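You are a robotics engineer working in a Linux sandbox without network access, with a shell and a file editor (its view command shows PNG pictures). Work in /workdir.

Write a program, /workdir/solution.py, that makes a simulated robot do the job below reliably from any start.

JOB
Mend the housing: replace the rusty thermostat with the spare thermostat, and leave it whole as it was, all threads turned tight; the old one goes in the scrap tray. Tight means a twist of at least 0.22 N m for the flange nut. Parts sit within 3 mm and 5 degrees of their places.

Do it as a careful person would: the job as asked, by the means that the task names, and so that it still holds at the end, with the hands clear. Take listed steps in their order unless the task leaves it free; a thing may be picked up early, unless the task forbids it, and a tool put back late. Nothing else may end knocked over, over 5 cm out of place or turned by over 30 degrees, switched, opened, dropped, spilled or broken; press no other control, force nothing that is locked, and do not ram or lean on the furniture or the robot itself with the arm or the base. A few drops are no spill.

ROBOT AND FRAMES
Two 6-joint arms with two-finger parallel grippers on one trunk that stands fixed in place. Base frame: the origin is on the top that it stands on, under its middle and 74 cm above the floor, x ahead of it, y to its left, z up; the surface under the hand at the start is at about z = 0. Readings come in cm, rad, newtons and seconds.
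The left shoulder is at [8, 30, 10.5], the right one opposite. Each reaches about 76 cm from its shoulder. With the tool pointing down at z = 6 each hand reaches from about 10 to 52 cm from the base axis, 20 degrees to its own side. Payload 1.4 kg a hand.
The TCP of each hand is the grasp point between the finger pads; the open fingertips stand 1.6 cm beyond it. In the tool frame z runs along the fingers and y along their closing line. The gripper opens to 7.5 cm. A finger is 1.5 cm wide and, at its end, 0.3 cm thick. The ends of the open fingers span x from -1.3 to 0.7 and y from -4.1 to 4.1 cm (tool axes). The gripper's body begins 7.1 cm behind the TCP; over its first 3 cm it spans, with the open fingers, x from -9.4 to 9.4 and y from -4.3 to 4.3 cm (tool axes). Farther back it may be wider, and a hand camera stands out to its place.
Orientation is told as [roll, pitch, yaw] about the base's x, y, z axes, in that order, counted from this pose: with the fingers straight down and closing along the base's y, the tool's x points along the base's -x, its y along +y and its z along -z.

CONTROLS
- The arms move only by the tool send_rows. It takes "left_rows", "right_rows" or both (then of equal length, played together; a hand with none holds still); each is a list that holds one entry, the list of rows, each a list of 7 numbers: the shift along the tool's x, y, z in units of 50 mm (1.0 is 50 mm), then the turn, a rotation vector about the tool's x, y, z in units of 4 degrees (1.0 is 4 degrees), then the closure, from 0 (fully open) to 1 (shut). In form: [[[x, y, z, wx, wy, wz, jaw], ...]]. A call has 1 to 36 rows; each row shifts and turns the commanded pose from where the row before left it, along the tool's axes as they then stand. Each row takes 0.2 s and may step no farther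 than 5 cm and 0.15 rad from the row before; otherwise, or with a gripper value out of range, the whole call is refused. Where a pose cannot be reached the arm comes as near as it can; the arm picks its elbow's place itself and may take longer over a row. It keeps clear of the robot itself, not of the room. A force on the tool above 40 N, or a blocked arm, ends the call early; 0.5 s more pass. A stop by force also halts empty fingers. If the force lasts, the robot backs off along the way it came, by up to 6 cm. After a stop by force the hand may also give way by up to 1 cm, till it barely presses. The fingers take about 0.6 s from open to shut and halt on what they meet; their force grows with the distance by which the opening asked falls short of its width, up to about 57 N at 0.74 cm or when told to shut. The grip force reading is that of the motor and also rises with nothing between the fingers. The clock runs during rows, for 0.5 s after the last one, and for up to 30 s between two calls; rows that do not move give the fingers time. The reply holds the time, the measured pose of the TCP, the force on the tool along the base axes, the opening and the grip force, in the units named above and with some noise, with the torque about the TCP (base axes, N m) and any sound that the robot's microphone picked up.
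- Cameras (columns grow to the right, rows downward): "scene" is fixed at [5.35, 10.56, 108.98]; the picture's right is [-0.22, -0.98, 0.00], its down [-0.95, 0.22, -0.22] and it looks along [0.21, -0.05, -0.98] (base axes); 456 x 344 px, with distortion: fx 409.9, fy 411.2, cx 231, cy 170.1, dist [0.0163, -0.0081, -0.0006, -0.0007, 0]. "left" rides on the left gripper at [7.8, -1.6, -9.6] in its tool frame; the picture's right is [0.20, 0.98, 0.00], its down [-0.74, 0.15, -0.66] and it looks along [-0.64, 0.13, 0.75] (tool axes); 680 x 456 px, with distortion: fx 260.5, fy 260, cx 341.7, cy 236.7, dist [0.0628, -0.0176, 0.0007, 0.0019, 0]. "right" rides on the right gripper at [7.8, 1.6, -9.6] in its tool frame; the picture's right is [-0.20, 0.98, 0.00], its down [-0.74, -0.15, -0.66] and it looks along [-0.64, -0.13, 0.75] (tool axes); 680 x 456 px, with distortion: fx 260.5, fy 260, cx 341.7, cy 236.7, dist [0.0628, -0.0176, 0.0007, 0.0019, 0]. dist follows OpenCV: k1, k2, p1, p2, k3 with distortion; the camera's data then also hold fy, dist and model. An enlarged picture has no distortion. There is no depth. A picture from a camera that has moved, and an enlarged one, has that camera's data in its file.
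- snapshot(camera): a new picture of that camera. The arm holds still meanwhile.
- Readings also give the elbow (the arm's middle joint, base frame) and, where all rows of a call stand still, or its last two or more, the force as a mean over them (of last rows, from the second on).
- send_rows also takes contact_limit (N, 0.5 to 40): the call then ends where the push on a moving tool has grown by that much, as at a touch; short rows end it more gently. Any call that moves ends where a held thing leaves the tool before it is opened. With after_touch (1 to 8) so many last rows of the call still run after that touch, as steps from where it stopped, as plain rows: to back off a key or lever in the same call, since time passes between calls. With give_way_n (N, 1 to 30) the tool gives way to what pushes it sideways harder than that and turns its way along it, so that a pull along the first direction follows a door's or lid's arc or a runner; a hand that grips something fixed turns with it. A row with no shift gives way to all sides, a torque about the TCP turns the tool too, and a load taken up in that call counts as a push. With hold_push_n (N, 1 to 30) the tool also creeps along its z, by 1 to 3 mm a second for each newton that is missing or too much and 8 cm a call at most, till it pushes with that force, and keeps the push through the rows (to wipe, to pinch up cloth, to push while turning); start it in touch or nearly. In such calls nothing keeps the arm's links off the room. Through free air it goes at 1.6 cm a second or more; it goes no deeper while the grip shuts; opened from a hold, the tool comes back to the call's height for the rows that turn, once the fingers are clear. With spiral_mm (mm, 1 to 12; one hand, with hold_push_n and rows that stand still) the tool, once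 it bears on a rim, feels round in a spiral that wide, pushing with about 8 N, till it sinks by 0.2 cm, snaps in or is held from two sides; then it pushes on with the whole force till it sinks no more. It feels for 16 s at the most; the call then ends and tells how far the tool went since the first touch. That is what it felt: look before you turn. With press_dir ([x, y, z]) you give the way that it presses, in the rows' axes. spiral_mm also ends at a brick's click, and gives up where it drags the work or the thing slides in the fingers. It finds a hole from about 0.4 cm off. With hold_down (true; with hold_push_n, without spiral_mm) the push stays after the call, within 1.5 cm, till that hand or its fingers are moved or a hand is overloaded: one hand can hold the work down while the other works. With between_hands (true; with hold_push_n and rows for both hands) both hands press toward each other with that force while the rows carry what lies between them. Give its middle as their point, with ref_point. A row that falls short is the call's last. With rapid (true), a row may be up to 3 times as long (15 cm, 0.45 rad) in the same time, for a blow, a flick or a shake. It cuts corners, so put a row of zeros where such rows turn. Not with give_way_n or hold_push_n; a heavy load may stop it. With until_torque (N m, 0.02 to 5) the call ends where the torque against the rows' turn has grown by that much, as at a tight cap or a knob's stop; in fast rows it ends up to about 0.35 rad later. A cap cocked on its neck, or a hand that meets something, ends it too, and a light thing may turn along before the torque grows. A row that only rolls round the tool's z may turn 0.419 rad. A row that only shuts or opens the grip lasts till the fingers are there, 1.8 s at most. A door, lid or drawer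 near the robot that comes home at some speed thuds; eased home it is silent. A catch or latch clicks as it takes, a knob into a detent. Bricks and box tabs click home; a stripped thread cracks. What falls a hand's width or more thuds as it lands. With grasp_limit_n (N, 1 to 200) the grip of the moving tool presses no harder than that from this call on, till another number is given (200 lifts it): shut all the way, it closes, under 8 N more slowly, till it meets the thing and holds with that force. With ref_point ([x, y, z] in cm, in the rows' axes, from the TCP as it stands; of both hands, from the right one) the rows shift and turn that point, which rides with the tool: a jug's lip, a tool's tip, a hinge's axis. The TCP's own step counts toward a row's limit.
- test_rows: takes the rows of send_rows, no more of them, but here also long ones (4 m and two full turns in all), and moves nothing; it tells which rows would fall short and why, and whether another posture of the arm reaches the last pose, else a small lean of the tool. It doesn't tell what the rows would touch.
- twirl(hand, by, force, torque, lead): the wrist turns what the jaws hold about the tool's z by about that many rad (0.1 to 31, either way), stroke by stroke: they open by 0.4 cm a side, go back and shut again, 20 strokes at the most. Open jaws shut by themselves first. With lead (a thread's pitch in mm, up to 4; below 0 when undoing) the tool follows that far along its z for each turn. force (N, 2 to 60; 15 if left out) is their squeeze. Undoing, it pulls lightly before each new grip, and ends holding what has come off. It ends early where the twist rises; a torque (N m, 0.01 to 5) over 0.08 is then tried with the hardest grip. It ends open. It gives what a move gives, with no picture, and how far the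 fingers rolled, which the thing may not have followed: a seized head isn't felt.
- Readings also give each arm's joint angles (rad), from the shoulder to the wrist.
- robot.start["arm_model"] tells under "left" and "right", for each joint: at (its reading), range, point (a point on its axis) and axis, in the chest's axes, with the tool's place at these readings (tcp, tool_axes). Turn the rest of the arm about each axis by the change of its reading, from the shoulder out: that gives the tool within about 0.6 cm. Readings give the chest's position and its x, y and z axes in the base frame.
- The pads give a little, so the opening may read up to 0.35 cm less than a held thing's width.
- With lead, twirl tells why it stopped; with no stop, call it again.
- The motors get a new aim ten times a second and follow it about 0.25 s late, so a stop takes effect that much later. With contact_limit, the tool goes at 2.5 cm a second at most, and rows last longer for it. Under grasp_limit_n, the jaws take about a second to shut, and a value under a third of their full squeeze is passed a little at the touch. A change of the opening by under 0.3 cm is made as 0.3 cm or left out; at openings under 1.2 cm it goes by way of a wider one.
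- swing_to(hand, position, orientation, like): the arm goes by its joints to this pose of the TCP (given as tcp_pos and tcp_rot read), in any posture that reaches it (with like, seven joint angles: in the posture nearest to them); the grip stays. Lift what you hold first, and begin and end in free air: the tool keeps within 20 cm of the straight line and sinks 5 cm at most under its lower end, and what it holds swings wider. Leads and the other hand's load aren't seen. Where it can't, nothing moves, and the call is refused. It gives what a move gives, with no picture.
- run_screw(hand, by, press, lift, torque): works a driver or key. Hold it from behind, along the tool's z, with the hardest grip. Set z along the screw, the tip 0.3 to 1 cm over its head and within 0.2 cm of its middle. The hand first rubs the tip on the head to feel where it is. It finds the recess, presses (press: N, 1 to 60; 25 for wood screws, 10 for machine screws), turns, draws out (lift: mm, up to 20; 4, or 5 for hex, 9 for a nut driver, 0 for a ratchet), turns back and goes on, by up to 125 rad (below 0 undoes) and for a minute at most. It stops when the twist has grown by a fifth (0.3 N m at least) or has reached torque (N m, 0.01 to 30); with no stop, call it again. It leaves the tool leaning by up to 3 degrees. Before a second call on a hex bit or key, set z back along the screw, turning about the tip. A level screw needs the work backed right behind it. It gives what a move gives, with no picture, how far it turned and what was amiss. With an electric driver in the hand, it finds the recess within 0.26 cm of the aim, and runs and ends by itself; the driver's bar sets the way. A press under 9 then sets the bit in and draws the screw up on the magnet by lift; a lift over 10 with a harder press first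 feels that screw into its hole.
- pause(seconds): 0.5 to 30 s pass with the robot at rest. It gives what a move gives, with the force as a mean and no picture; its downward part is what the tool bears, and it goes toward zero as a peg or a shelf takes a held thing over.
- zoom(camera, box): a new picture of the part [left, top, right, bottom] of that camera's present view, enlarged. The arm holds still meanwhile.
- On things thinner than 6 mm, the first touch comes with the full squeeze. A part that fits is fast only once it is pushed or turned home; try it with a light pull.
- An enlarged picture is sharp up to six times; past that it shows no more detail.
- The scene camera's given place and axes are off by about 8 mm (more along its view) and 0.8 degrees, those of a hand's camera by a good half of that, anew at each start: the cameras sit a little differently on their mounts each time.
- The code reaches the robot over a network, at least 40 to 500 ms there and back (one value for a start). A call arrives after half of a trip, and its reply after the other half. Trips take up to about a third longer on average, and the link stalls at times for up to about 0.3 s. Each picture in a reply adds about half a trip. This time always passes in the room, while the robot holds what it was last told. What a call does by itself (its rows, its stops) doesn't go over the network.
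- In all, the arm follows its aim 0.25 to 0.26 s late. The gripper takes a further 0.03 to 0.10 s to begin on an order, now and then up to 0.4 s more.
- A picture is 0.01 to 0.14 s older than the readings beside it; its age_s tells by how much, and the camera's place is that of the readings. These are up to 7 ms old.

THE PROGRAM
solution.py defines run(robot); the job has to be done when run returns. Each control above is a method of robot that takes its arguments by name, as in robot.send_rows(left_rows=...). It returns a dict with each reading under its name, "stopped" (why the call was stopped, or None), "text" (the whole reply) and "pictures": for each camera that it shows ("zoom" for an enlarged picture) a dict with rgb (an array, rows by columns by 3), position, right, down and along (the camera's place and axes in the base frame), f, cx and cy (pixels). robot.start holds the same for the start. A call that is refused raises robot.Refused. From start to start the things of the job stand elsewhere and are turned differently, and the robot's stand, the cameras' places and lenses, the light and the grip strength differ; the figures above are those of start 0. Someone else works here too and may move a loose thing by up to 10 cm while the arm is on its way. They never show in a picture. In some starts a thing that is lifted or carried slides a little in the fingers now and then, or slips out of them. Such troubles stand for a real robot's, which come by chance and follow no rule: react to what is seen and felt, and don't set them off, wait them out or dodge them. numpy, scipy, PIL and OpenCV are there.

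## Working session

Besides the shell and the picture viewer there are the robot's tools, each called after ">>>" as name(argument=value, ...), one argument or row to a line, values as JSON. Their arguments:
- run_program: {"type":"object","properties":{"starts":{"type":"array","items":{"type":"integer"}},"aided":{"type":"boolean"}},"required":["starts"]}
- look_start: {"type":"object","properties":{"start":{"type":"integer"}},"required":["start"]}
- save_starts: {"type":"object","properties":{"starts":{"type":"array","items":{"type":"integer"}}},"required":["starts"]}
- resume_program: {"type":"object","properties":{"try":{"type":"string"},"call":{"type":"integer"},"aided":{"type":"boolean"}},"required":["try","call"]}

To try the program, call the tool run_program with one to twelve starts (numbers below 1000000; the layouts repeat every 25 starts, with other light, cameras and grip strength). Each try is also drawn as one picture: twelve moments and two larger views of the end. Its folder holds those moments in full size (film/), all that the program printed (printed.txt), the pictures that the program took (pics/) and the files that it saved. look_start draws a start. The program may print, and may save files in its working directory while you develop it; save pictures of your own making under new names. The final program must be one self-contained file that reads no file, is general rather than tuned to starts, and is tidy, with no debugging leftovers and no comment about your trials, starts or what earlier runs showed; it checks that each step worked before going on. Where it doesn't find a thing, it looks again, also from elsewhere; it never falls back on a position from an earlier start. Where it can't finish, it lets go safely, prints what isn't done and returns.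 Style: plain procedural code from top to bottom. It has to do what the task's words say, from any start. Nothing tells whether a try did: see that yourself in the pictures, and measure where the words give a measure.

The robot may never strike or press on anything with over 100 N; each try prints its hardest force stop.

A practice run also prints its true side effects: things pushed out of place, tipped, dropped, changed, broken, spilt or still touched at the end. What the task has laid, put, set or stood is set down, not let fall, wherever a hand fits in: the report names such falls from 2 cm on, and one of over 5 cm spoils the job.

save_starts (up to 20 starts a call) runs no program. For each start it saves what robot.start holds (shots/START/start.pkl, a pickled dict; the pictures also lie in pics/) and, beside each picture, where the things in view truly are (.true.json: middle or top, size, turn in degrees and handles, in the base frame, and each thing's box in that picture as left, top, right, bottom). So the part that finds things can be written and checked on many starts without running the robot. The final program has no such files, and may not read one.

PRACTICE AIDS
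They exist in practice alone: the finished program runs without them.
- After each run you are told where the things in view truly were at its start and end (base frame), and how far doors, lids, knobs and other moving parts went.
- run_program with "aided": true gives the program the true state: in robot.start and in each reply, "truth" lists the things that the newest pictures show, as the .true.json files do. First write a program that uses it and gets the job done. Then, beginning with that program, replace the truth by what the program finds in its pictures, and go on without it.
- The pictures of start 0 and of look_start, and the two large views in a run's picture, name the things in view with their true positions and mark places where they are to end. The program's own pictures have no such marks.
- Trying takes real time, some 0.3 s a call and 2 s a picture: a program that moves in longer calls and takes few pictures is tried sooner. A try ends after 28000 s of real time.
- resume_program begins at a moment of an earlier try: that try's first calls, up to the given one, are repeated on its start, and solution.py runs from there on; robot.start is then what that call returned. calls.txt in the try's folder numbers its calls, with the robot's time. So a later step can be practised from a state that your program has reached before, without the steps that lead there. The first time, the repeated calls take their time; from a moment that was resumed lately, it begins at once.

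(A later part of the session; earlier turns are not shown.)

```bash
cd /workdir && cat tools/dev.py tools/off.py tools/fm.py tools/ed.py mk.sh xdrop.py; ls runs | tail -15
```

```text
# ================= development only =================
import pickle as _pk, time as _tm, traceback as _tb
np.set_printoptions(precision=2, suppress=True, linewidth=170)
say = print
def print(*a, **k):
    with open('log.txt', 'a') as f: say('%4d %4.0f' % (_N['call'], _N['t']), *a, file=f, **k)
    if str(a[0]).startswith(('Trying', 'Stopping', 'The ')): say('%d t%.0f' % (_N['call'], _N['t']), *a)
_N = dict(fit=0, pic=0, call=-1, t=0); _M = [0]; RESUME = None; LAST = 99
def wrapped(f):
    old = globals()[f.__name__]
    return lambda *a, **k: f(old, *a, **k)
@wrapped
def take_in(old, r):
    _N['call'] += 1; _N['t'] = r['t']
    if r.get('stopped') or 'out of reach' in r['text']: print('STOP', r['stopped'], [l for l in r['text'].split('\n') if 'reach' in l])
    for l in r['text'].split('\n'):
        if any(w in l.lower() for w in ('sound', 'heard', 'thud', 'click', 'crack')): print('SOUND', l)
    return old(r)
@wrapped
def measure(old, hand, name, sigma, axes=None):
    b = pose_of(name); ok = old(hand, name, sigma, axes); g = gap_between(b, pose_of(name))
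    print('  meas', name, ok, 'f%d m%.2f' % (_N['fit'], _M[0]), g[:3], np.degrees(g[3:]).round(1), '->', rel(pose_of(name))); return ok
@wrapped
def locate_hand(old, hand):
    b = hand['pose']; n = _N['fit']; ok = old(hand); g = gap_between(b, hand['pose'])
    if n != _N['fit']: print('  loc', hand['name'], ok, 'f%d m%.2f' % (_N['fit'], _M[0]), g[:3], np.degrees(g[3:]).round(1))
    return ok
def _state():
    return dict(hands={n: {k: v for k, v in h.items() if k != 'lens'} for n, h in hands.items()}, working=link['working'],
                things={n: {k: (v['name'] if k == 'hand' else v) for k, v in t.items() if k in KEEP} for n, t in things.items()})
KEEP = ('pose', 'on', 'lost', 'first', 'hand', 'tight at')
@wrapped
def enlarge(old, hand, box):
    view = old(hand, box); _N['pic'] += 1; _N['call'] += 1; view['id'] = _N['pic']
    _pk.dump(dict(view={k: v for k, v in view.items() if k != 'rgb'}, png=cv2.imencode('.jpg', view['rgb'], [1, 95])[1], hand=hand['name'], **_state()), open('p%03d.pkl' % _N['pic'], 'wb'))
    return view
@wrapped
def fit(old, shots, pose, sigma, starts=60):
    out, match = old(shots, pose, sigma, starts); _N['fit'] += 1; _M[0] = match
    for k, (view, camera, parts, others) in enumerate(shots):
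        im = (255 * (view['rgb'] / 255.) ** .75).astype('u1')
        P, _ = outline(view, [(m, inv(camera) @ out @ p) for m, p in parts], [(m, inv(camera) @ p) for m, p in others], 6)
        for u, v in project(view, P): cv2.circle(im, (int(u * 16), int(v * 16)), 12, (255, 0, 0), -1, cv2.LINE_AA, 4)
        cv2.putText(im, 'f%d p%s m%.2f' % (_N['fit'], view.get('id'), match), (4, 34), 0, .7, (255, 255, 0), 2)
        cv2.imwrite('f%03d%s.jpg' % (_N['fit'], 'abcdefgh'[k] if k else ''), im[..., ::-1], [1, 80])
    return out, match
def rel(pose, base=None):
    p = inv(pose_of('housing') if base is None else base) @ pose
    return '%s yaw %.1f tilt %.1f' % (p[:3, 3], yaw_of(p), tilt_of(p))
def show(hand, tag=''):
    print(tag, hand['name'][0], rel(hand['pose'] @ frame(axes=TOOL_DOWN)), 'F', hand['force'].round(1), 'T', hand['torque'], 'w', hand['width'])
def checkpoint(tag):
    _pk.dump(dict(_state(), bare=np.packbits(bare), step=_N.get('step'), N=dict(_N), lens={n: dict(h['lens'], rgb=h['lens']['rgb'].shape) for n, h in hands.items()}), open('s%04d.pkl' % _N['call'], 'wb'))
    print('CHECK', tag)
def restore(robot, path):
    global new_hand, take_in
    d = _pk.load(open(path, 'rb')); keep = take_in
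    new_hand = lambda n, s: dict(d['hands'][n], lens=dict(d['lens'][n], rgb=np.zeros(d['lens'][n]['rgb'], 'u1'))); take_in = lambda r: r
    begin(robot); take_in = keep
    for n, t in d['things'].items(): things[n].update({k: hands[v] if k == 'hand' else v for k, v in t.items()})
    bare[:] = np.unpackbits(d['bare'])[:bare.size].reshape(bare.shape); link['working'] = d['working']; _N.update(d['N'], **{'in': 0})
    return d['step']
@wrapped
def spot(old, hand, view, name, *a):
    n = _N['fit']; p = old(hand, view, name, *a)
    if _N['fit'] > n: print('spot', name, 'f%d-%d' % (n + 1, _N['fit']), None if p is None else (p[:3, 3], round(yaw_of(p)), 'tilt', round(tilt_of(p))))
    return p
@wrapped
def plan_carry(old, name, goals):
    t = _tm.process_time(); p = old(name, goals)
    if p is None: print('plan', name, None, '%.1fs' % (_tm.process_time() - t)); return p
    print('plan', name, p[0]['name'], 'tool', rel(p[1] @ p[2] @ frame(axes=TOOL_DOWN)), 'goal', p[3][:3, 3], round(yaw_of(p[3])), p[4], '%.1fs' % (_tm.process_time() - t)); return p
@wrapped
def turn_nut(old, hand, name, end, *a, **k):
    try: return old(hand, name, end, *a, **k)
    finally: show(hand, 'turn to %.0f z%.2f' % (end - yaw_of(pose_of('housing')), height_of(name)))
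def _traced(fname, check=False):
    old = globals()[fname]
    def new(hand, *a, **k):
        if check: checkpoint(fname)
        r = old(hand, *a, **k); show(hand, fname + (' %s' % r if r is not None else '')); return r
    globals()[fname] = new
for _f in ('twist_at_rest', 'strip_gasket', 'press_down', 'let_go', 'lifts_off', 'line_up', 'travel', 'move'): _traced(_f)
for _f in ('pick', 'insert', 'tighten', 'set_down'): _traced(_f, True)
@wrapped
def persist(old, step, *a):
    top = any(s[1:] == (step, *a) for s in STEPS) and not _N.get('in')
    if not top: print('PERSIST', step.__name__, a[:1]); return old(step, *a)
    checkpoint('STEP %s %s' % (step.__name__, a[:1])); _N['in'] = 1
    try: r = old(step, *a)
    finally: _N['in'] = 0
    _N['step'] += 1; return r
@wrapped
def stand_up(old, name):
    checkpoint('stand_up %s %s' % (name, rel(pose_of(name)))); return old(name)
@wrapped
def plan_standing(old, hand, name, grip, opening):
    t = _tm.process_time(); p = old(hand, name, grip, opening)
    print('standing', hand['name'], 'take', rel(pose_of(name) @ grip @ frame(axes=TOOL_DOWN)), None if p is None else ('goal', rel(p), 'tool', rel(p @ grip @ frame(axes=TOOL_DOWN))), '%.1fs' % (_tm.process_time() - t)); return p
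_run = run
def run(robot):
    global begin
    try:
        global RESUME
        if isinstance(RESUME, list):
            when = lambda r, c: next(float(l.split()[1]) for l in open('/workdir/runs/%s/calls.txt' % r) if l.split()[0] == str(c))
            RESUME = '/workdir/runs/%s/s%04d.pkl' % min(RESUME, key=lambda rc: abs(when(*rc) - robot.start['t']))
        _N['step'] = restore(robot, RESUME) if RESUME else 0
        if RESUME and tilt_of(pose_of('gasket')) > 90: put('gasket', pose_of('gasket') @ frame((0, 0, .3), TOOL_DOWN))
        if RESUME: begin = lambda r: None
        STEPS[:] = STEPS[_N['step']:LAST + 1]
        _run(robot)
    except Exception:
        print(_tb.format_exc()); say(_tb.format_exc()[-400:])
import types,pickle,sys,glob,os,time
exec(open('/workdir/solution.py').read()); print=say
def loadp(f):
    d=pickle.load(open(f,'rb'))
    for n,h in d['hands'].items(): hands[n].update(h)
    for n,t in d['things'].items(): things[n].update({k: hands[v] if k=='hand' else v for k,v in t.items()})
    return hands[d['hand']], dict(d['view'],rgb=cv2.imdecode(d['png'],1))
def start_from(run,k=-1):
    R='/workdir/runs/'+run
    restore(types.SimpleNamespace(start=None), sorted(glob.glob(R+'/s[0-9]*.pkl'))[k]); return R
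def overlay(hand,view,name,pose,text=''):
    im=(255*(view['rgb']/255.)**.75).astype('u1'); cam=hand['pose']@hand['mount']
    if pose is not None:
        P,_=outline(view,[(things[name]['model'],inv(cam)@pose)],[(m,inv(cam)@p) for m,p in hiding([name])],6)
        for u,v in project(view,P): cv2.circle(im,(int(u*16),int(v*16)),14,(255,0,0),-1,cv2.LINE_AA,4)
    cv2.putText(im,text,(4,30),0,.8,(255,255,0),2); return im[...,::-1]
def montage(ims,c=3):
    w=min(680,1400//c); ims=[cv2.resize(im,(w,w*456//680),interpolation=cv2.INTER_AREA) for im in ims]
    while len(ims)%c: ims.append(ims[0]*0)
    cv2.imwrite('/workdir/v/a.png',np.vstack([np.hstack(ims[i:i+c]) for i in range(0,len(ims),c)]))
import sys,cv2,numpy as np,pickle
# usage: fm.py cols run:f12,p13,... run2:...
ims=[]
for a in sys.argv[2:]:
    run,ks=a.split(':')
    for k in ks.split(','):
        if k[0]=='f':im=cv2.imread('runs/%s/f%03d.jpg'%(run,int(k[1:])))
        else:
            im=cv2.imdecode(pickle.load(open('runs/%s/p%03d.pkl'%(run,int(k[1:])),'rb'))['png'],1)[...,::-1];im=(255*(im/255.)**.75).astype('u1')
        c=int(sys.argv[1]);w=min(680,1400//c);im=cv2.resize(im,(w,w*456//680),interpolation=cv2.INTER_AREA);cv2.putText(im,run[-3:]+' '+k,(4,im.shape[0]-6),0,.5,(0,255,255),1);ims.append(im)
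while len(ims)%c:ims.append(ims[0]*0)
cv2.imwrite('v/a.png',np.vstack([np.hstack(ims[i:i+c]) for i in range(0,len(ims),c)]))
def sub(path,old,new):
    path='/workdir/'+path;s=open(path).read(); assert s.count(old)==1,(path,old,s.count(old)); open(path,'w').write(s.replace(old,new))
def between(path,a,b,new):
    path='/workdir/'+path;s=open(path).read(); i=s.index(a); j=s.index(b,i+1) if b else len(s); open(path,'w').write(s[:i]+new+s[j:])
#!/bin/bash
cd /workdir; cat src/[a-y]_*.py tools/dev.py "$@" > solution.py; python3 -m py_compile solution.py

# ---- dev only: let go once in every carry, to practise the recovery
_D = dict(step=None, busy=False); DROP_SHARE = 1.; SKIP = ()
@wrapped
def stand_up(old, name):
    _D['busy'] = True
    try: return old(name)
    finally: _D['busy'] = False
@wrapped
def travel(old, hand, target, *a):
    load = load_of(hand)
    if load and not _D['busy'] and _N.get('dropped') != _N['step'] and _N['step'] not in SKIP:
        _N['dropped'] = _N['step']
        rng = np.random.default_rng(int(abs(hand['mount'][0, 3]) * 1e6) + _N['step'])
        if rng.random() < DROP_SHARE:
            path = clear_way(hand, target); k = max(1, int(len(path) * rng.uniform(.15, .95)))
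            follow(hand, path[:k]); print('Trying: DROP', load, rel(pose_of(load)))
            set_jaws(hand, min(hand['width'] + 1.5, 7.5)); link['robot'].pause(seconds=.5); _N['call'] += 1; set_jaws(hand, 0)
            raise Mishap('dropped')
    return old(hand, target, *a)
031_start1012
032_start1015
033_start1019
034_start137
034_start138
034_start139
034_start140
034_start141
034_start142
034_start143
034_start144
034_start145
034_start146
034_start147
034_start148
```

```bash
cd /workdir && grep -n "" runs/034_start142/log.txt | sed -n '/strip_gasket/,+60p' | cut -c1-220 | head -110
```

```text
180: 415  721 strip_gasket r [ 0.03 -0.15 12.36] yaw 8.3 tilt 1.3 F [-0.3 -1.1 -2.9] T [ 0.05  0.01 -0.06] w 5.32
181: 416  725 move r [ 0.11  0.01 12.04] yaw -0.1 tilt 0.5 F [6.6 2.  1.5] T [0.01 0.12 0.07] w 5.32
182: 417  725   meas elbow True f101 m0.83 [-0.03 -0.01  0.  ] [-0.   0.2  0.1] -> [-0.07  0.01  9.35] yaw -3.3 tilt 0.7
183: 417  725 pick r [ 0.09  0.01 12.04] yaw -0.0 tilt 0.8 F [6.6 2.  1.5] T [0.01 0.12 0.07] w 5.32
184: 417  725 plan elbow right tool [ 0.09  0.01 12.04] yaw -0.0 tilt 0.8 goal [18.  -6.5  0. ] -3 True 0.0s
185: 417  725 CHECK set_down
186: 419  730 travel r [-15.17   9.84   7.95] yaw 0.2 tilt 0.5 F [ 0.1 -0.3 -1.5] T [-0.01  0.06 -0.02] w 5.32
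187: 420  730   loc right True f103 m0.77 [-0.   -0.01  0.07] [-0.  -0.  -0.1]
188: 422  730   meas elbow True f104 m0.85 [ 0.   -0.    0.01] [-0.  -0.1 -0.1] -> [-15.3    9.8    5.32] yaw -3.2 tilt 0.3
189: 423  734 move r [-15.09   9.89   3.85] yaw -0.1 tilt 0.4 F [1.2 1.  0. ] T [-0.05  0.09  0.  ] w 5.32
190: 424  734   meas elbow True f105 m0.83 [-0.01 -0.02  0.03] [-0.1 -0.1  0.1] -> [-15.22   9.85   1.19] yaw -3.4 tilt 0.0
191: 425  735 move r [-15.16   9.83   3.17] yaw -0.1 tilt 0.5 F [-0.1  0.9 -0.7] T [-0.06  0.07 -0.04] w 5.32
192: 427  738 press_down r [-15.25   9.76   2.85] yaw 0.1 tilt 0.5 F [ 2.   2.5 -0.8] T [ 0.07 -0.01 -0.05] w 5.32
193: 429  740 let_go r [-15.17   9.86   5.27] yaw 0.1 tilt 0.6 F [ 1.7  2.5 -1.7] T [ 0.05 -0.05 -0.03] w 6.42
194: 430  740   loc right True f107 m0.69 [0.03 0.09 0.03] [0.2 0.  0. ]
195: 431  740   meas elbow True f108 m0.72 [0.   0.08 0.02] [ 0.7  0.3 -0.2] -> [-15.38   9.81   0.19] yaw -3.4 tilt 0.0
196: 431  740 set_down r [-15.13   9.96   5.3 ] yaw 0.1 tilt 0.7 F [ 1.7  2.5 -1.7] T [ 0.05 -0.05 -0.03] w 6.42
197: 431  740 CHECK STEP bring ('gasket',)
198: 431  740 plan gasket right tool [ 4.29  0.1  10.73] yaw 0.5 tilt 8.6 goal [ 25.88 -36.43   0.98] 0 True 0.1s
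199: 431  740 CHECK pick
200: 435  749 travel r [ 4.36  0.02 13.28] yaw 0.4 tilt 8.7 F [2.5 1.3 0.8] T [ 0.04  0.03 -0.06] w 3.42
201: 436  749   loc right True f110 m0.88 [ 0.01  0.05 -0.06] [-0.  -0.1  0. ]
202: 437  749   meas gasket False f111 m0.16 [0. 0. 0.] [0. 0. 0.] -> [0.04 0.06 8.72] yaw 0.5 tilt 8.6
203: 438  749   meas gasket False f112 m0.26 [0. 0. 0.] [0. 0. 0.] -> [0.04 0.06 8.72] yaw 0.5 tilt 8.6
204: 438  749 Trying again: the gasket isn't where it was
205: 441  755 travel r [-3.49 -1.77 17.1 ] yaw 25.8 tilt 4.0 F [-1.1 -1.2 -1.6] T [-0.03 -0.02 -0.01] w 3.42
206: 442  755   loc right True f113 m0.76 [ 0.03 -0.03  0.01] [-0.1 -0.2 -0.1]
207: 446  755 spot gasket f114-173 (array([ 36.32, -15.02,   2.14]), 7, 'tilt', 25)
208: 446  755 plan gasket None 0.4s
209: 446  755 CHECK stand_up gasket [2.84 1.18 2.14] yaw 6.6 tilt 25.4
210: 446  755 standing right take [7.46 1.22 4.15] yaw 14.2 tilt 24.2 ('goal', '[ -0.93 -32.26   0.51] yaw 29.2 tilt 0.7', 'tool', '[  3.35 -29.87   1.7 ] yaw 29.2 tilt 20.0') 0.3s
211: 446  755 CHECK pick
212: 449  777 travel r [ 8.16 -0.17  7.44] yaw 14.1 tilt 23.5 F [-5.5 -0.2 -0.8] T [ 0.06 -0.06  0.02] w 3.42
213: 450  777   loc right True f174 m0.68 [ 0.14  0.01 -0.03] [ 0.  -0.4  0.1]
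214: 451  777   meas gasket False f175 m0.27 [0. 0. 0.] [0. 0. 0.] -> [2.84 1.18 2.14] yaw 6.6 tilt 25.4
215: 451  777 Trying again: the gasket isn't where it was
216: 454  782 travel r [-0.65 -0.6  17.08] yaw 25.5 tilt 4.0 F [0.7 0.5 0.3] T [ 0.02 -0.02  0.01] w 3.42
217: 455  782   loc right True f176 m0.69 [-0.12  0.06 -0.  ] [0.1 0.2 0.1]
218: 457  782 spot gasket f177-204 (array([ 37.84, -14.84,  -0.  ]), 180, 'tilt', 0)
219: 457  782 plan gasket right tool [9.14 1.26 1.63] yaw -0.8 tilt 10.0 goal [ 25.88 -36.43   0.98] -180 True 0.1s
220: 457  782 CHECK pick
221: 461  795 travel r [10.27  1.32  7.18] yaw -0.3 tilt 4.2 F [-4.5 -1.9 -1.4] T [-0.04 -0.04 -0.02] w 3.42
222: 462  795   meas gasket False f205 m0.14 [0. 0. 0.] [0. 0. 0.] -> [ 4.37  1.33 -0.  ] yaw 179.1 tilt 0.1
223: 463  795   meas gasket False f206 m0.10 [0. 0. 0.] [0. 0. 0.] -> [ 4.37  1.33 -0.  ] yaw 179.1 tilt 0.1
224: 463  795 Trying again: the gasket isn't where it was
225: 466  800 travel r [-0.31 -0.86 16.89] yaw 24.5 tilt 3.7 F [-0.3  0.2 -0.3] T [0.05 0.02 0.  ] w 3.42
226: 467  800   loc right True f207 m0.69 [-0.05  0.05  0.  ] [ 0.  -0.   0.1]
227: 469  800 spot gasket f208-235 (array([ 37.71, -14.73,   0.  ]), -1, 'tilt', 0)
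228: 469  800 plan gasket right tool [9.01 1.31 1.64] yaw -1.6 tilt 10.0 goal [ 25.88 -36.43   0.98] 0 True 0.1s
229: 469  800 CHECK pick
230: 472  812 travel r [9.99 1.25 7.29] yaw -1.1 tilt 4.2 F [0.1 0.8 0.1] T [-0.05  0.01  0.01] w 3.42
231: 473  812   meas gasket True f236 m0.53 [-0.71 -1.39 -0.04] [-0.   0.   0.1] -> [ 3.51  0.06 -0.03] yaw -1.5 tilt 0.1
232: 478  819 move r [ 8.51 -0.12  3.08] yaw -1.3 tilt 10.3 F [ 2.6  0.3 -0.3] T [-0.01  0.02 -0.03] w 3.42
233: 479  819   meas gasket False f237 m0.00 [0. 0. 0.] [0. 0. 0.] -> [ 3.51  0.06 -0.03] yaw -1.5 tilt 0.1
234: 480  819   meas gasket False f238 m0.00 [0. 0. 0.] [0. 0. 0.] -> [ 3.51  0.06 -0.03] yaw -1.5 tilt 0.1
235: 480  819 Trying again: the gasket isn't where it was
236: 483  824 travel r [-0.19 -1.6  16.95] yaw 23.3 tilt 3.9 F [-2.2 -1.6 -2.3] T [ 0.06 -0.03  0.06] w 3.42
237: 484  824   loc right True f239 m0.68 [-0.04  0.12  0.03] [ 0.1 -0.   0.2]
238: 486  824 spot gasket f240-267 (array([ 37.68, -14.57,   0.01]), -1, 'tilt', 0)
239: 486  824 plan gasket None 0.4s
240: 486  824 CHECK stand_up gasket [4.21 1.61 0.01] yaw -1.6 tilt 0.1
```

```bash
cd /workdir && sed -n 160,181p runs/034_start142/log.txt | cut -c1-200; python3 tools/fm.py 3 034_start142:f90,f91,f92,f96,f97,f98,f99,f100,f111,f112,f176,f236
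```

```text
 387  684   meas left nut True f80 m0.81 [ 0.   -0.18 -0.  ] [-0.1 -0.  -0.4] -> [-0.12 25.97  0.24] yaw 159.1 tilt 0.0
 387  684 set_down r [-0.29 26.1   4.4 ] yaw 159.1 tilt 0.4 F [-2.7 -4.7 -0.6] T [ 0.08 -0.02 -0.03] w 2.4
 387  684 CHECK STEP bring ('elbow',)
 387  684 plan elbow right tool [0.   0.   9.65] yaw -0.0 tilt 0.0 goal [18.  -6.5  0. ] 1 True 0.1s
 387  684 CHECK pick
 391  698 travel r [-0.07 -0.04 12.1 ] yaw 0.1 tilt 0.1 F [2.4 1.4 1.3] T [-0.02  0.06 -0.03] w 6.4
 392  698   loc right True f82 m0.67 [-0.01 -0.04 -0.02] [-0.   0.1 -0.1]
 393  698   meas elbow True f83 m0.74 [-0.02  0.02  0.05] [ 0.1  0.2 -0.1] -> [-0.02  0.02  6.95] yaw -0.1 tilt 0.3
 395  701 move r [-0.04 -0.01 11.11] yaw -0.2 tilt 0.6 F [-0.9 -0.1 -0.4] T [-0.04 -0.01  0.01] w 6.4
 396  701   loc right True f85 m0.68 [ 0.03 -0.    0.01] [ 0.  -0.1  0.1]
 397  701   meas elbow True f86 m0.75 [-0.01  0.    0.01] [ 0.  0. -0.] -> [-0.03  0.02  6.95] yaw -0.1 tilt 0.3
 398  703 move r [-0.05 -0.04  9.67] yaw -0.1 tilt 0.5 F [1.7 0.9 0.7] T [-0.07  0.02  0.02] w 6.4
 399  703   loc right True f88 m0.64 [-0.05  0.03  0.01] [0.1 0.  0.1]
 400  703   meas elbow True f89 m0.79 [ 0.   -0.01 -0.  ] [ 0.  -0.1  0.1] -> [-0.03  0.    6.95] yaw -0.0 tilt 0.2
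 405  709 move r [ 0.01 -0.07  9.69] yaw 0.1 tilt 0.2 F [-0.5  0.7  0. ] T [ 0.03 -0.03 -0.05] w 6.4
 408  713 move r [ 0.05 -0.09 11.09] yaw -0.2 tilt 0.5 F [ 0.1 -0.6 -1.8] T [0.05 0.07 0.  ] w 5.33
 409  713   loc right True f91 m0.67 [ 0.03  0.01 -0.04] [ 0.1 -0.   0. ]
 410  713   meas elbow True f92 m0.78 [-0.03 -0.08  0.01] [-0.1  0.2  0.1] -> [ 0.05 -0.07  8.37] yaw 0.0 tilt 0.6
 413  721   loc right True f96 m0.65 [ 0.04 -0.01  0.01] [ 0.1 -0.  -0.1]
 414  721   meas elbow True f97 m0.85 [-0.1  -0.02 -0.02] [ 0.1  0.1 -3.5] -> [-0.13 -0.19  9.67] yaw 5.0 tilt 1.3
 415  721 strip_gasket r [ 0.03 -0.15 12.36] yaw 8.3 tilt 1.3 F [-0.3 -1.1 -2.9] T [ 0.05  0.01 -0.06] w 5.32
 416  725 move r [ 0.11  0.01 12.04] yaw -0.1 tilt 0.5 F [6.6 2.  1.5] T [0.01 0.12 0.07] w 5.32
```

View /workdir/v/a.png

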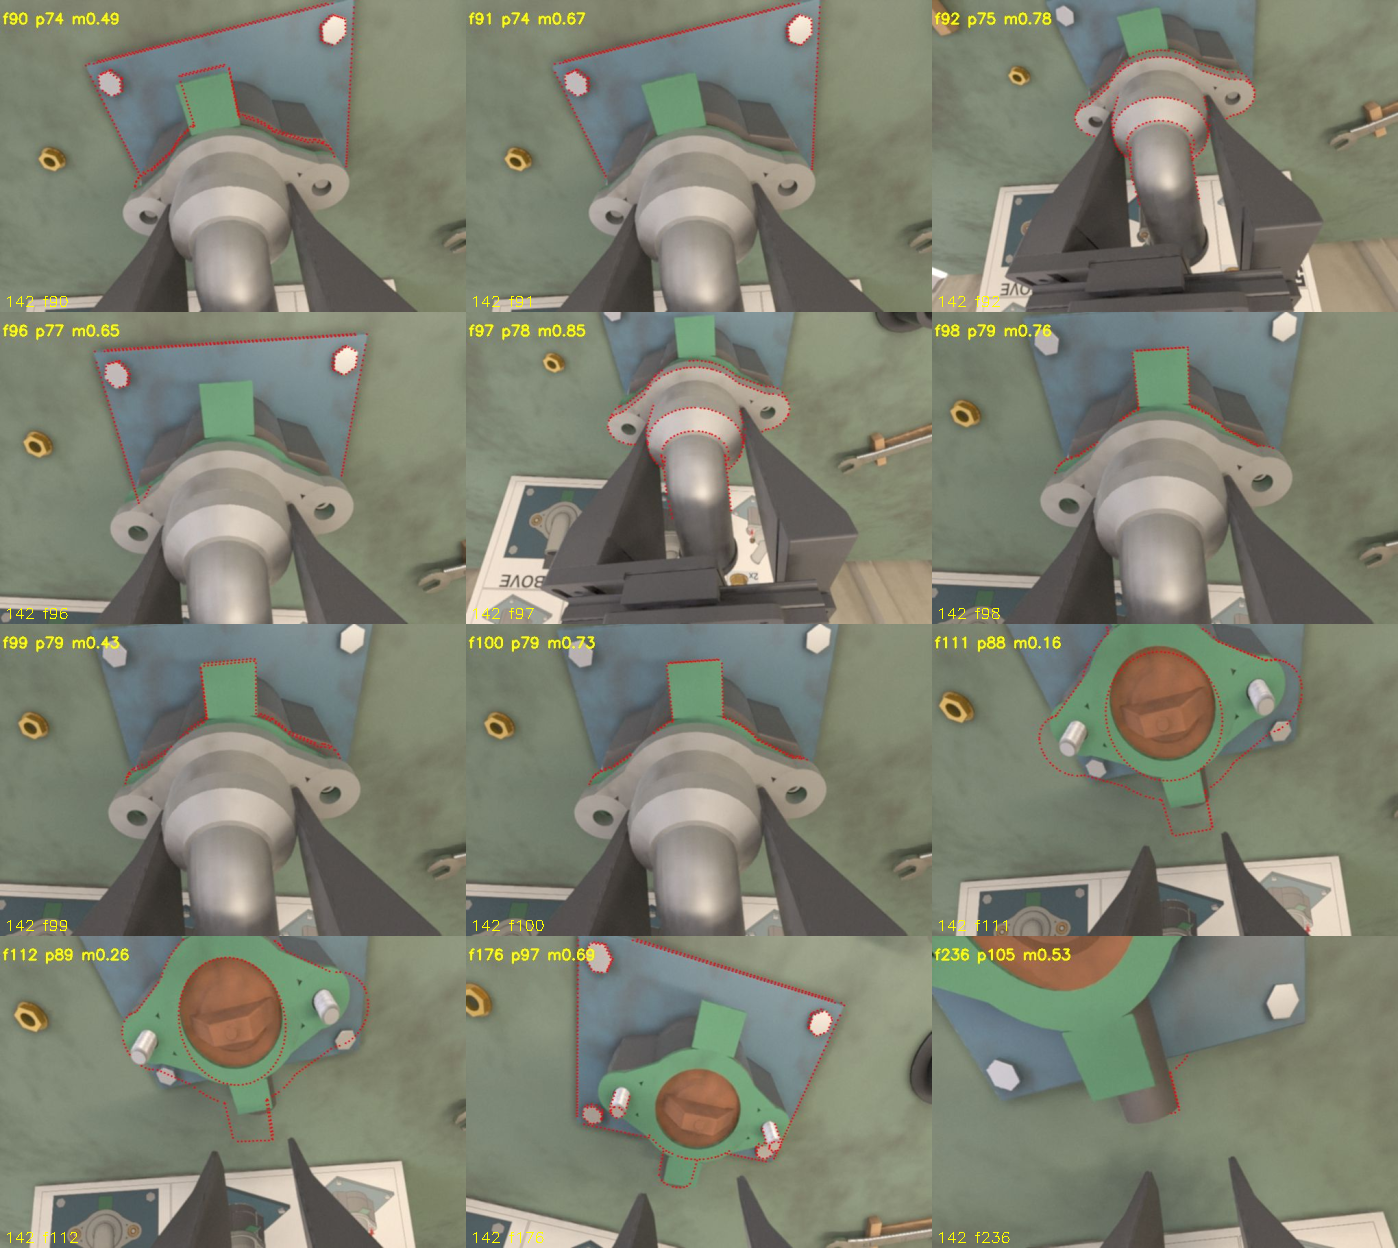

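```bash
cd /workdir && awk '$1>=470 && $1<=510' runs/034_start139/log.txt | cut -c1-190; echo; awk '$1>=565 && $1<=600' runs/034_start139/log.txt | cut -c1-190
```

```text
 470  851   loc right True f120 m0.89 [-0.05  0.02  0.02] [-0.  -0.1  0.1]
 472  851 spot gasket rest f121-121 (array([ 26.06, -29.62,  -0.23]), 1, 'tilt', 1)
 474  857 travel r [ -3.65 -20.06   6.84] yaw 0.2 tilt 2.2 F [ 1.  -0.8  0.6] T [-0.03  0.01  0.03] w 2.16
 475  857   meas gasket True f122 m0.72 [ 0.05 -0.09 -0.03] [0.4 0.3 0.4] -> [ -7.98 -20.15   5.46] yaw -0.0 tilt 1.2
 476  859 move r [ -3.69 -19.98   3.54] yaw 0.4 tilt 2.7 F [-0.3  0.2  0.7] T [0.   0.05 0.04] w 2.16
 477  859   meas gasket True f123 m0.61 [ 0.1   0.04 -0.07] [-0.5 -0.5 -0.1] -> [ -7.96 -20.     2.09] yaw -0.0 tilt 2.0
 478  861 move r [ -3.63 -20.09   2.76] yaw 0.5 tilt 2.4 F [ 3.7 -0.5  0.6] T [-0.01  0.11 -0.03] w 2.16
 480  864 press_down r [ -3.68 -20.11   2.2 ] yaw 0.5 tilt 2.4 F [1.5 0.  0.8] T [-0.04  0.01 -0.04] w 2.16
 482  867 let_go r [ -3.85 -20.17   4.21] yaw 0.4 tilt 1.8 F [ 1.   0.9 -1.6] T [ 0.   -0.07 -0.02] w 3.35
 483  867   meas gasket False f124 m0.47 [0. 0. 0.] [0. 0. 0.] -> [ -8.05 -20.14   0.82] yaw -0.0 tilt 1.7
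 484  867   meas gasket False f125 m0.47 [0. 0. 0.] [0. 0. 0.] -> [ -8.05 -20.14   0.82] yaw -0.0 tilt 1.7
 484  867 Trying again: the gasket didn't stay where it was put
 487  873 travel r [ -8.02 -20.2   16.99] yaw 0.0 tilt 0.2 F [ 0.9 -0.2  0.2] T [-0.04  0.02  0.02] w 3.35
 488  873   loc right True f126 m0.85 [ 0.02 -0.05 -0.02] [-0.   0.1 -0.1]
 490  873 spot gasket f127-154 (array([ 25.96, -29.58,   1.3 ]), -179, 'tilt', 1)
 490  873 plan gasket right tool [ -3.6  -20.06   2.58] yaw 0.3 tilt 1.0 goal [ 26.17 -29.53   0.91] -179 True 0.1s
 490  873 CHECK pick
 493  886 travel r [ -3.49 -20.05   7.05] yaw 0.4 tilt 1.4 F [-1.5  0.2  0.2] T [-0.02 -0.01 -0.02] w 3.35
 494  886   meas gasket True f155 m0.80 [ 0.05 -0.1  -0.07] [-0.4 -0.1 -0. ] -> [ -8.07 -20.2    1.23] yaw -179.7 tilt 1.1
 495  889 move r [ -3.54 -20.13   4.11] yaw 0.2 tilt 1.2 F [-0.1  0.1  1.6] T [ 0.04  0.05 -0.01] w 3.35
 496  889   meas gasket True f156 m0.79 [ 0.05 -0.01 -0.04] [-0.2 -0.3 -0.1] -> [ -8.02 -20.21   1.19] yaw -179.8 tilt 1.1
 497  891 move r [ -3.54 -20.16   2.53] yaw 0.2 tilt 1.2 F [ 1.7 -0.5  0.6] T [ 0.04  0.06 -0.03] w 3.35
 498  891   meas gasket True f157 m0.78 [ 0.   -0.01 -0.  ] [-0.1 -0.1 -0.1] -> [ -8.02 -20.22   1.18] yaw -179.8 tilt 1.1
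 499  893 move r [ -3.55 -20.2    2.48] yaw 0.2 tilt 1.2 F [ 5.3 -0.2  0.3] T [-0.01  0.13 -0.02] w 3.35
 501  897 move r [ -3.58 -20.27   3.45] yaw 0.3 tilt 1.4 F [-0.6  0.1 -1.6] T [ 0.   -0.07  0.01] w 2.16
 502  897   meas gasket True f158 m0.74 [ 0.01 -0.07  0.04] [-0.1 -0.5 -0.2] -> [ -8.   -20.31   2.21] yaw -179.9 tilt 1.1
 502  897 pick r [ -3.54 -20.29   3.43] yaw 0.3 tilt 1.1 F [-0.6  0.1 -1.6] T [ 0.   -0.07  0.01] w 2.16
 502  897 plan gasket right tool [ -3.54 -20.29   3.43] yaw 0.3 tilt 1.1 goal [ 26.17 -29.53   0.91] -179 True 0.0s
 502  897 CHECK set_down
 504  900 travel r [ -3.38 -20.04   6.63] yaw -0.0 tilt 1.4 F [0.9 0.8 1.4] T [0.04 0.01 0.06] w 2.16
 505  900   meas gasket rest False f159 m0.00 [0. 0. 0.] [0. 0. 0.] -> [ -7.9  -20.07  -0.29] yaw -0.2 tilt 1.1
 506  900   meas gasket rest False f160 m0.00 [0. 0. 0.] [0. 0. 0.] -> [ -7.9  -20.07  -0.29] yaw -0.2 tilt 1.1
 508  904 travel r [ -8.   -20.13  17.  ] yaw 0.4 tilt 0.2 F [2.7 0.5 1.4] T [-0.03  0.01 -0.02] w 2.16
 509  904   loc right True f161 m0.83 [0.01 0.02 0.02] [0.  0.1 0.1]

 565  976   meas tray True f178 m0.58 [-0.91  0.5  -1.35] [-0.1  8.6 -4.7] -> [-7.65 30.13 -1.  ] yaw 157.5 tilt 9.1
 566  976   meas old thermostat True f179 m0.64 [ 0.01 -0.   -0.  ] [ 0.1 -0.1 -0.5] -> [-6.88 29.32  5.18] yaw -38.3 tilt 0.7
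 567  982 move l [-7.02 30.42  5.82] yaw -40.4 tilt 23.7 F [-4.6  0.1 -2.1] T [ 0.   -0.05  0.04] w 0.9
 568  982   meas old thermostat True f180 m0.61 [ 0.18 -0.1   0.  ] [-0.2 -0.1  0.5] -> [-7.43 30.09  0.48] yaw -42.3 tilt 9.0
 575  990 move l [-6.94 30.31  5.76] yaw -40.5 tilt 23.9 F [-2.3  2.3 14.8] T [0.18 0.12 0.05] w 0.9
 577  994 press_down l [-6.94 30.26  5.82] yaw -40.1 tilt 24.3 F [-0.7  0.9  0.5] T [-0.01 -0.03  0.  ] w 0.9
 577  994 Trying again: the old thermostat doesn't get down to its place
 578  994   meas old thermostat True f181 m0.61 [ 0.13 -0.08 -0.01] [-0.  -0.   0.2] -> [-7.33 29.89  0.45] yaw -42.2 tilt 8.6
 579  996 plan old thermostat left tool [-6.85 30.18  8.76] yaw -39.9 tilt 24.1 goal [25.61 20.65 -0.6 ] -121 True 0.0s
 579  996 CHECK set_down
 581 1002 travel l [-6.36 30.38 10.74] yaw -121.0 tilt 34.0 F [-0.7  1.1 -0.4] T [ 0.    0.03 -0.01] w 0.9
 582 1002   loc left True f182 m0.79 [ 0.1  -0.34  0.05] [-0.1 -0.4 -0. ]
 583 1002   meas tray True f183 m0.54 [ 0.44 -0.47  0.34] [-0.4 -9.4  5.1] -> [-7.22 29.66 -0.66] yaw 162.8 tilt 0.7
 584 1002   meas old thermostat True f184 m0.60 [0.02 0.02 0.01] [ 0.1 -0.2  0.2] -> [-6.92 29.6   5.45] yaw -122.1 tilt 5.0
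 585 1006 move l [-6.9  30.05  6.4 ] yaw -118.7 tilt 30.2 F [3.5 0.4 0.3] T [ 0.03  0.06 -0.06] w 0.9
 586 1006   meas old thermostat True f185 m0.62 [ 0.   -0.24  0.05] [0.3 0.3 0.3] -> [-7.05 29.42  1.08] yaw -117.1 tilt 1.4
 587 1008 move l [-7.01 30.04  5.74] yaw -119.2 tilt 30.6 F [ 2.9 -0.4  1.5] T [0.01 0.09 0.09] w 0.9
 589 1012 press_down l [-6.92 30.    5.71] yaw -118.1 tilt 31.1 F [ 3.9 -0.6  1. ] T [ 0.12  0.04 -0.07] w 0.9
 591 1014 let_go l [-6.54 29.93  8.21] yaw -118.9 tilt 31.0 F [ 2.5 -0.3  0.1] T [0.01 0.02 0.05] w 2.41
 592 1014   loc left True f186 m0.72 [-0.1  -0.33  0.06] [0.1 0.4 0.1]
 593 1014   meas old thermostat True f187 m0.67 [-0.2  -0.42 -0.02] [ 1.3  0.7 -0.5] -> [-7.23 29.16  0.35] yaw -116.6 tilt 1.6
 593 1014 set_down l [-6.64 29.61  8.27] yaw -118.6 tilt 31.1 F [ 2.5 -0.3  0.1] T [0.01 0.02 0.05] w 2.41
 593 1014 CHECK STEP bring ('spare thermostat',)
 593 1014 plan spare thermostat right tool [-12.13   8.42   5.05] yaw 13.5 tilt 0.3 goal [33.72 -9.35  3.47] 91 True 0.2s
 593 1014 CHECK pick
 597 1028 travel r [-12.16   8.53   7.65] yaw 13.8 tilt 0.1 F [-1.5 -1.9  0.3] T [ 0.    0.03 -0.05] w 2.34
 598 1028   loc right True f188 m0.72 [-0.01 -0.11  0.  ] [-0.2  0.2 -0.1]
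 599 1028   meas spare thermostat True f189 m0.79 [ 0.06 -0.1   0.07] [ 0.1  0.4 -0.7] -> [-12.09   8.31  -0.13] yaw 12.8 tilt 0.5
 600 1031 move r [-12.05   8.31   6.58] yaw 12.8 tilt 0.7 F [-4.1 -5.  -2.1] T [ 0.02 -0.11  0.07] w 2.34
```

```bash
cd /workdir && awk '$1>=498 && $1<=630' runs/034_start143/log.txt | grep -v "loc \|move \|CHECK" | cut -c1-190
```

```text
 499  740 let_go l [-5.47 37.72  8.29] yaw 2.6 tilt 9.3 F [-2.1 -0.8 -2.5] T [ 0.01 -0.07 -0.01] w 2.42
 500  740   meas old thermostat True f136 m0.60 [ 0.08  0.07 -0.05] [0.2 0.6 0.6] -> [-5.16 37.87  0.46] yaw 3.3 tilt 1.6
 500  740 set_down l [-5.45 37.71  8.29] yaw 2.5 tilt 9.4 F [-2.1 -0.8 -2.5] T [ 0.01 -0.07 -0.01] w 2.42
 500  740 plan spare thermostat left tool [-16.18  10.45   5.21] yaw -89.6 tilt 9.8 goal [33.36 -0.7   3.47] -89 True 0.1s
 503  746 travel l [-16.12  10.91   7.7 ] yaw -89.5 tilt 9.8 F [-0.5  0.8 -0.4] T [-0.02 -0.05  0.03] w 2.42
 505  746   meas spare thermostat False f138 m0.04 [0. 0. 0.] [0. 0. 0.] -> [-16.2   10.2   -0.14] yaw -89.6 tilt 0.3
 506  746   meas spare thermostat False f139 m0.04 [0. 0. 0.] [0. 0. 0.] -> [-16.2   10.2   -0.14] yaw -89.6 tilt 0.3
 506  746 Trying again: the spare thermostat isn't where it was
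 509  751 travel l [-17.79  13.39  17.04] yaw -64.0 tilt 0.4 F [-0.5  0.3 -0.5] T [-0.04  0.03 -0.01] w 2.42
 512  751 spot spare thermostat f141-170 (array([ 8.76, 10.88,  3.87]), 30, 'tilt', 139)
 512  751 plan spare thermostat None 0.3s
 512  751 standing left take [-21.83  11.75   2.37] yaw -11.4 tilt 40.0 ('goal', '[-18.48  14.44   1.05] yaw 13.6 tilt 54.7', 'tool', '[-19.4   12.94   3.39] yaw -121.5 tilt 44.0') 0.3s
 515  766 travel l [-17.51  11.26   7.6 ] yaw -11.4 tilt 39.5 F [ 1.2 -2.1  0.5] T [ 0.06 -0.02 -0.06] w 6.58
 516  766   meas spare thermostat True f171 m0.63 [-0.64  0.22  0.19] [-1.  -1.  -0.3] -> [-24.92  12.46   4.06] yaw 29.6 tilt 137.4
 518  769   meas spare thermostat True f172 m0.75 [ 0.12 -0.04  0.01] [ 0.2  0.6 -0.2] -> [-24.8   12.42   4.07] yaw 29.1 tilt 138.0
 522  772   meas spare thermostat True f173 m0.76 [0.11 0.01 0.13] [-0.3  1.  -0. ] -> [-24.69  12.43   4.2 ] yaw 28.9 tilt 138.9
 527  777   meas spare thermostat True f174 m0.73 [-0.05  0.01  0.13] [ 0.1 -1.3  0. ] -> [-24.71  12.29   5.22] yaw 29.4 tilt 137.4
 527  777 pick l [-22.32  11.77   3.59] yaw -13.4 tilt 40.2 F [-0.5  0.2 -0.5] T [-0.03 -0.04 -0.03] w 5.25
 527  777 standing left take [-22.32  11.77   3.59] yaw -13.4 tilt 40.2 ('goal', '[-18.51  14.43   1.03] yaw 14.5 tilt 53.4', 'tool', '[-19.47  12.82   3.29] yaw -121.5 tilt 44.0') 0.3s
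 529  787 travel l [-19.68  12.92   8.51] yaw -121.2 tilt 43.5 F [4.3 0.2 1.5] T [ 0.12 -0.03 -0.03] w 5.25
 531  787   meas spare thermostat True f175 m0.74 [-0.02 -0.15 -0.04] [ 0.5 -0.4  0.2] -> [-18.86  14.54   6.29] yaw 13.5 tilt 54.5
 535  791   meas spare thermostat True f176 m0.77 [-0.28  0.13  0.03] [-0.3  0.  -0.1] -> [-18.77  14.53   2.27] yaw 14.9 tilt 53.0
 538  795 press_down l [-19.35  12.83   3.31] yaw -120.8 tilt 45.1 F [ 2.5  0.5 -1.4] T [-0.05 -0.02 -0.07] w 5.25
 540  797 let_go l [-19.32  12.67   5.84] yaw -121.9 tilt 45.6 F [ 2.  -0.2  0. ] T [-0.02 -0.06 -0.04] w 6.27
 541  797   meas spare thermostat True f177 m0.70 [-0.48  0.24  0.23] [ 6.5 -5.7 -5.1] -> [-18.99  14.47   1.2 ] yaw 4.4 tilt 61.4
 541  797 set_down l [-19.47  12.86   5.9 ] yaw -121.8 tilt 45.7 F [ 2.  -0.2  0. ] T [-0.02 -0.06 -0.04] w 6.27
 541  797 plan spare thermostat None 0.3s
 541  797 standing left take [-20.49  12.14   3.46] yaw 44.2 tilt 17.2 ('goal', '[-17.94   9.77   0.1 ] yaw 13.5 tilt 4.4', 'tool', '[-17.6    9.96   3.66] yaw 28.5 tilt 44.0') 0.3s
 545  814 travel l [-20.56  10.66   7.84] yaw 44.3 tilt 16.8 F [-0.4  1.8  0.1] T [0.05 0.   0.  ] w 6.55
 546  814   meas spare thermostat False f178 m0.48 [0. 0. 0.] [0. 0. 0.] -> [-18.99  14.47   1.2 ] yaw 4.4 tilt 61.4
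 546  814 Trying again: the spare thermostat isn't where it was
 549  821 travel l [-18.44  13.09  17.12] yaw -65.8 tilt 0.4 F [ 3.1 -2.6  1.6] T [-0.06 -0.03 -0.06] w 6.55
 554  821 spot spare thermostat f180-269 None
 555  821 plan spare thermostat None 0.2s
 555  821 standing left take [-2.15  6.34  8.44] yaw -65.2 tilt 44.1 ('goal', '[-12.    10.97   0.05] yaw 88.5 tilt 2.0', 'tool', '[-11.93  10.93   3.84] yaw -31.5 tilt 12.0') 0.3s
 558  857 travel l [-2.18  6.2  13.01] yaw -65.7 tilt 44.4 F [ 0.5 -0.4  0.4] T [0.02 0.   0.01] w 6.55
 560  857   meas spare thermostat False f313 m0.16 [0. 0. 0.] [0. 0. 0.] -> [-1.13  3.41  6.25] yaw 39.0 tilt 58.1
 560  857 Trying again: the spare thermostat isn't where it was
 563  863 travel l [-6.51  9.03 16.95] yaw -47.9 tilt 1.0 F [-1.4  2.4 -0.5] T [-0.04  0.   -0.05] w 6.55
 568  863 spot spare thermostat f315-404 None
 571  905 travel l [ 1.13 19.65 17.03] yaw -75.1 tilt 0.8 F [-3.4  1.2 -3. ] T [0.   0.01 0.01] w 6.55
 576  905 spot spare thermostat f448-537 None
 579  941 travel l [-17.68   2.75  17.11] yaw -20.2 tilt 0.7 F [-0.7  0.7 -0.4] T [ 0.01 -0.01 -0.02] w 6.55
 582  941 spot spare thermostat f581-610 (array([14.22, 13.63,  1.1 ]), -27, 'tilt', 64)
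 582  941 plan spare thermostat None 0.3s
 582  941 standing left take [-20.28  12.62   3.3 ] yaw -125.3 tilt 4.0 ('goal', '[-17.16  14.15   0.35] yaw 103.0 tilt 15.5', 'tool', '[-17.01  14.15   3.81] yaw -1.5 tilt 44.0') 0.4s
 585  962 travel l [-20.44  12.21   7.7 ] yaw -125.2 tilt 3.5 F [1.2 1.2 1.1] T [ 0.04  0.06 -0.02] w 6.55
 586  962   meas spare thermostat True f611 m0.64 [-0.06 -0.09 -0.16] [-2.4 -1.6  1.1] -> [-18.82  14.73   0.95] yaw -27.0 tilt 62.5
 589  965   meas spare thermostat True f612 m0.65 [0.03 0.03 0.15] [ 1.2 -1.9  0.8] -> [-18.79  14.75   1.1 ] yaw -26.7 tilt 64.5
 593  968   meas spare thermostat True f613 m0.65 [-0.03  0.1  -0.04] [-0.3 -0.3  0.4] -> [-18.82  14.85   1.06] yaw -26.3 tilt 64.4
 598  973   meas spare thermostat True f614 m0.70 [-0.16  0.   -0.01] [-0.5 -0.5 -1. ] -> [-19.01  14.89   1.86] yaw -26.9 tilt 64.1
 598  973 pick l [-20.59  12.9    4.06] yaw -122.1 tilt 6.0 F [-0.3 -0.6 -1.8] T [-0.01  0.02 -0.02] w 5.28
 598  973 standing left take [-20.59  12.9    4.06] yaw -122.1 tilt 6.0 ('goal', '[-17.6   14.72   0.35] yaw -17.7 tilt 15.6', 'tool', '[-17.71  14.75   3.71] yaw -121.5 tilt 44.0') 0.4s
 601  979 travel l [-17.78  14.85   8.85] yaw -121.4 tilt 43.8 F [ 0.1 -0.7 -0.8] T [ 0.02  0.   -0.02] w 5.28
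 604  979   meas spare thermostat True f616 m0.69 [0.01 0.12 0.03] [ 0.3  0.4 -0.3] -> [-17.7   15.17   5.54] yaw -18.0 tilt 15.9
 606  981   meas spare thermostat True f617 m0.65 [-0.26  0.1  -0.  ] [-0.  -0.   0.4] -> [-17.83  14.88   1.52] yaw -17.3 tilt 16.0
 610  987 press_down l [-17.86  14.73   3.45] yaw -121.8 tilt 44.1 F [ 2.6  0.5 -2.2] T [-0.05 -0.03  0.01] w 5.28
 612  989 let_go l [-17.89  14.64   5.93] yaw -122.1 tilt 44.2 F [-1.5 -0.7 -3.3] T [ 0.04 -0.11  0.02] w 6.27
 614  989   meas spare thermostat False f619 m0.46 [0. 0. 0.] [0. 0. 0.] -> [-17.74  14.79   0.11] yaw -17.6 tilt 15.7
 614  989 Trying again: the spare thermostat didn't stay where it was put
 617  995 travel l [-17.18  13.58  17.04] yaw -62.0 tilt 0.6 F [-0.7  0.1 -1.3] T [-0.05 -0.04 -0.02] w 6.27
 620  995 spot spare thermostat f621-650 (array([15.24, 13.71, -0.18]), 161, 'tilt', 1)
 620  995 plan spare thermostat left tool [-17.95  14.96   5.17] yaw -20.0 tilt 9.5 goal [33.36 -0.7   3.47] -89 True 0.2s
 623 1008 travel l [-18.4   15.08   7.65] yaw -20.0 tilt 9.5 F [-0.4 -2.8  1.2] T [ 0.03  0.05 -0.04] w 2.37
 625 1008   meas spare thermostat True f652 m0.75 [-0.03 -0.01  0.11] [0.1 0.6 0.4] -> [-17.77  14.87  -0.07] yaw -19.6 tilt 1.1
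 629 1011   meas spare thermostat True f654 m0.74 [-0.04  0.01  0.03] [0.  0.2 0.1] -> [-17.8   14.88  -0.04] yaw -19.5 tilt 1.3
```

```bash
cd /workdir && ls runs/034_start143 | grep -v "^[fps][0-9]" ; ls runs/034_start143/film; cat runs/034_start143/printed.txt | head -30; grep -n "spare" runs/034_start143/log.txt | head -8 | cut -c1-170; awk '$1>=380 && $1<=506' runs/034_start143/log.txt | grep "travel\|plan\|STEP" | cut -c1-190
```

```text
calls.txt
film
film.png
log.txt
pics
printed.txt
solution.py
00_0s.png
01_51s.png
02_100s.png
03_165s.png
04_266s.png
05_413s.png
06_673s.png
07_829s.png
08_1029s.png
09_1268s.png
10_1571s.png
11_1911s.png
506 t746 Trying again: the spare thermostat isn't where it was
546 t814 Trying again: the spare thermostat isn't where it was
560 t857 Trying again: the spare thermostat isn't where it was
614 t989 Trying again: the spare thermostat didn't stay where it was put
1213 t1905 The thermostat is replaced and both nuts are tight.
7:  24   18 spot spare thermostat f8-13 (array([16.9 ,  9.07, -0.14]), 92, 'tilt', 0)
257: 500  740 CHECK STEP bring ('spare thermostat',)
258: 500  740 plan spare thermostat left tool [-16.18  10.45   5.21] yaw -89.6 tilt 9.8 goal [33.36 -0.7   3.47] -89 True 0.1s
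262: 505  746   meas spare thermostat False f138 m0.04 [0. 0. 0.] [0. 0. 0.] -> [-16.2   10.2   -0.14] yaw -89.6 tilt 0.3
263: 506  746   meas spare thermostat False f139 m0.04 [0. 0. 0.] [0. 0. 0.] -> [-16.2   10.2   -0.14] yaw -89.6 tilt 0.3
264: 506  746 Trying again: the spare thermostat isn't where it was
267: 512  751 spot spare thermostat f141-170 (array([ 8.76, 10.88,  3.87]), 30, 'tilt', 139)
268: 512  751 plan spare thermostat None 0.3s
 380  618 travel l [ 0.04 12.12  7.09] yaw -7.7 tilt 0.1 F [-3.2  0.4 -0.6] T [-0.03 -0.02  0.06] w 1.2
 392  626 CHECK STEP bring ('elbow',)
 392  626 plan elbow right tool [-0.28  0.    9.75] yaw -0.0 tilt 10.0 goal [18.  -3.5  0. ] 1 True 0.3s
 396  639 travel r [-0.38  0.06 11.98] yaw 0.3 tilt 9.6 F [-0.8 -0.8 -1.3] T [ 0.01 -0.02  0.01] w 6.4
 415  653 plan elbow right tool [-0.39 -0.01 12.37] yaw 0.1 tilt 10.0 goal [18.  -3.5  0. ] 1 True 0.0s
 417  657 travel r [-15.84  -2.4    8.32] yaw 0.1 tilt 10.0 F [-0.3 -0.2 -1.1] T [-0.01  0.07  0.01] w 5.33
 430  667 CHECK STEP bring ('gasket',)
 430  667 plan gasket right tool [-4.71 -0.    8.04] yaw -0.1 tilt 0.4 goal [ 25.95 -20.94   1.14] 2 True 0.4s
 435  674 travel r [-4.75 -0.07 10.52] yaw -0.1 tilt 0.4 F [-1.3 -1.1 -0.9] T [ 0.   -0.08 -0.05] w 3.43
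 450  686 plan gasket right tool [-4.67  0.04 10.86] yaw -0.5 tilt 0.0 goal [ 25.95 -20.94   1.14] 2 True 0.0s
 452  691 travel r [-12.66 -19.95   6.7 ] yaw -0.5 tilt 1.0 F [-1.2 -0.5  0.3] T [0.   0.02 0.  ] w 2.16
 464  699 CHECK STEP bring ('old thermostat',)
 464  699 plan old thermostat left tool [0.   0.28 8.82] yaw -90.0 tilt 10.0 goal [27.24 36.82  0.32] 5 True 0.2s
 468  710 travel l [-0.05  0.4  11.25] yaw -89.8 tilt 9.9 F [ 5.2 -4.6  2.8] T [ 0.06  0.04 -0.04] w 2.39
 487  724 plan old thermostat left tool [-0.05  0.45 12.29] yaw -89.1 tilt 9.0 goal [27.24 36.82  0.32] 5 True 0.0s
 489  731 travel l [-5.51 37.66 10.69] yaw 1.1 tilt 8.7 F [-0.3 -0.2  0.3] T [-0.01  0.04 -0.05] w 0.91
 500  740 CHECK STEP bring ('spare thermostat',)
 500  740 plan spare thermostat left tool [-16.18  10.45   5.21] yaw -89.6 tilt 9.8 goal [33.36 -0.7   3.47] -89 True 0.1s
 503  746 travel l [-16.12  10.91   7.7 ] yaw -89.5 tilt 9.8 F [-0.5  0.8 -0.4] T [-0.02 -0.05  0.03] w 2.42
```

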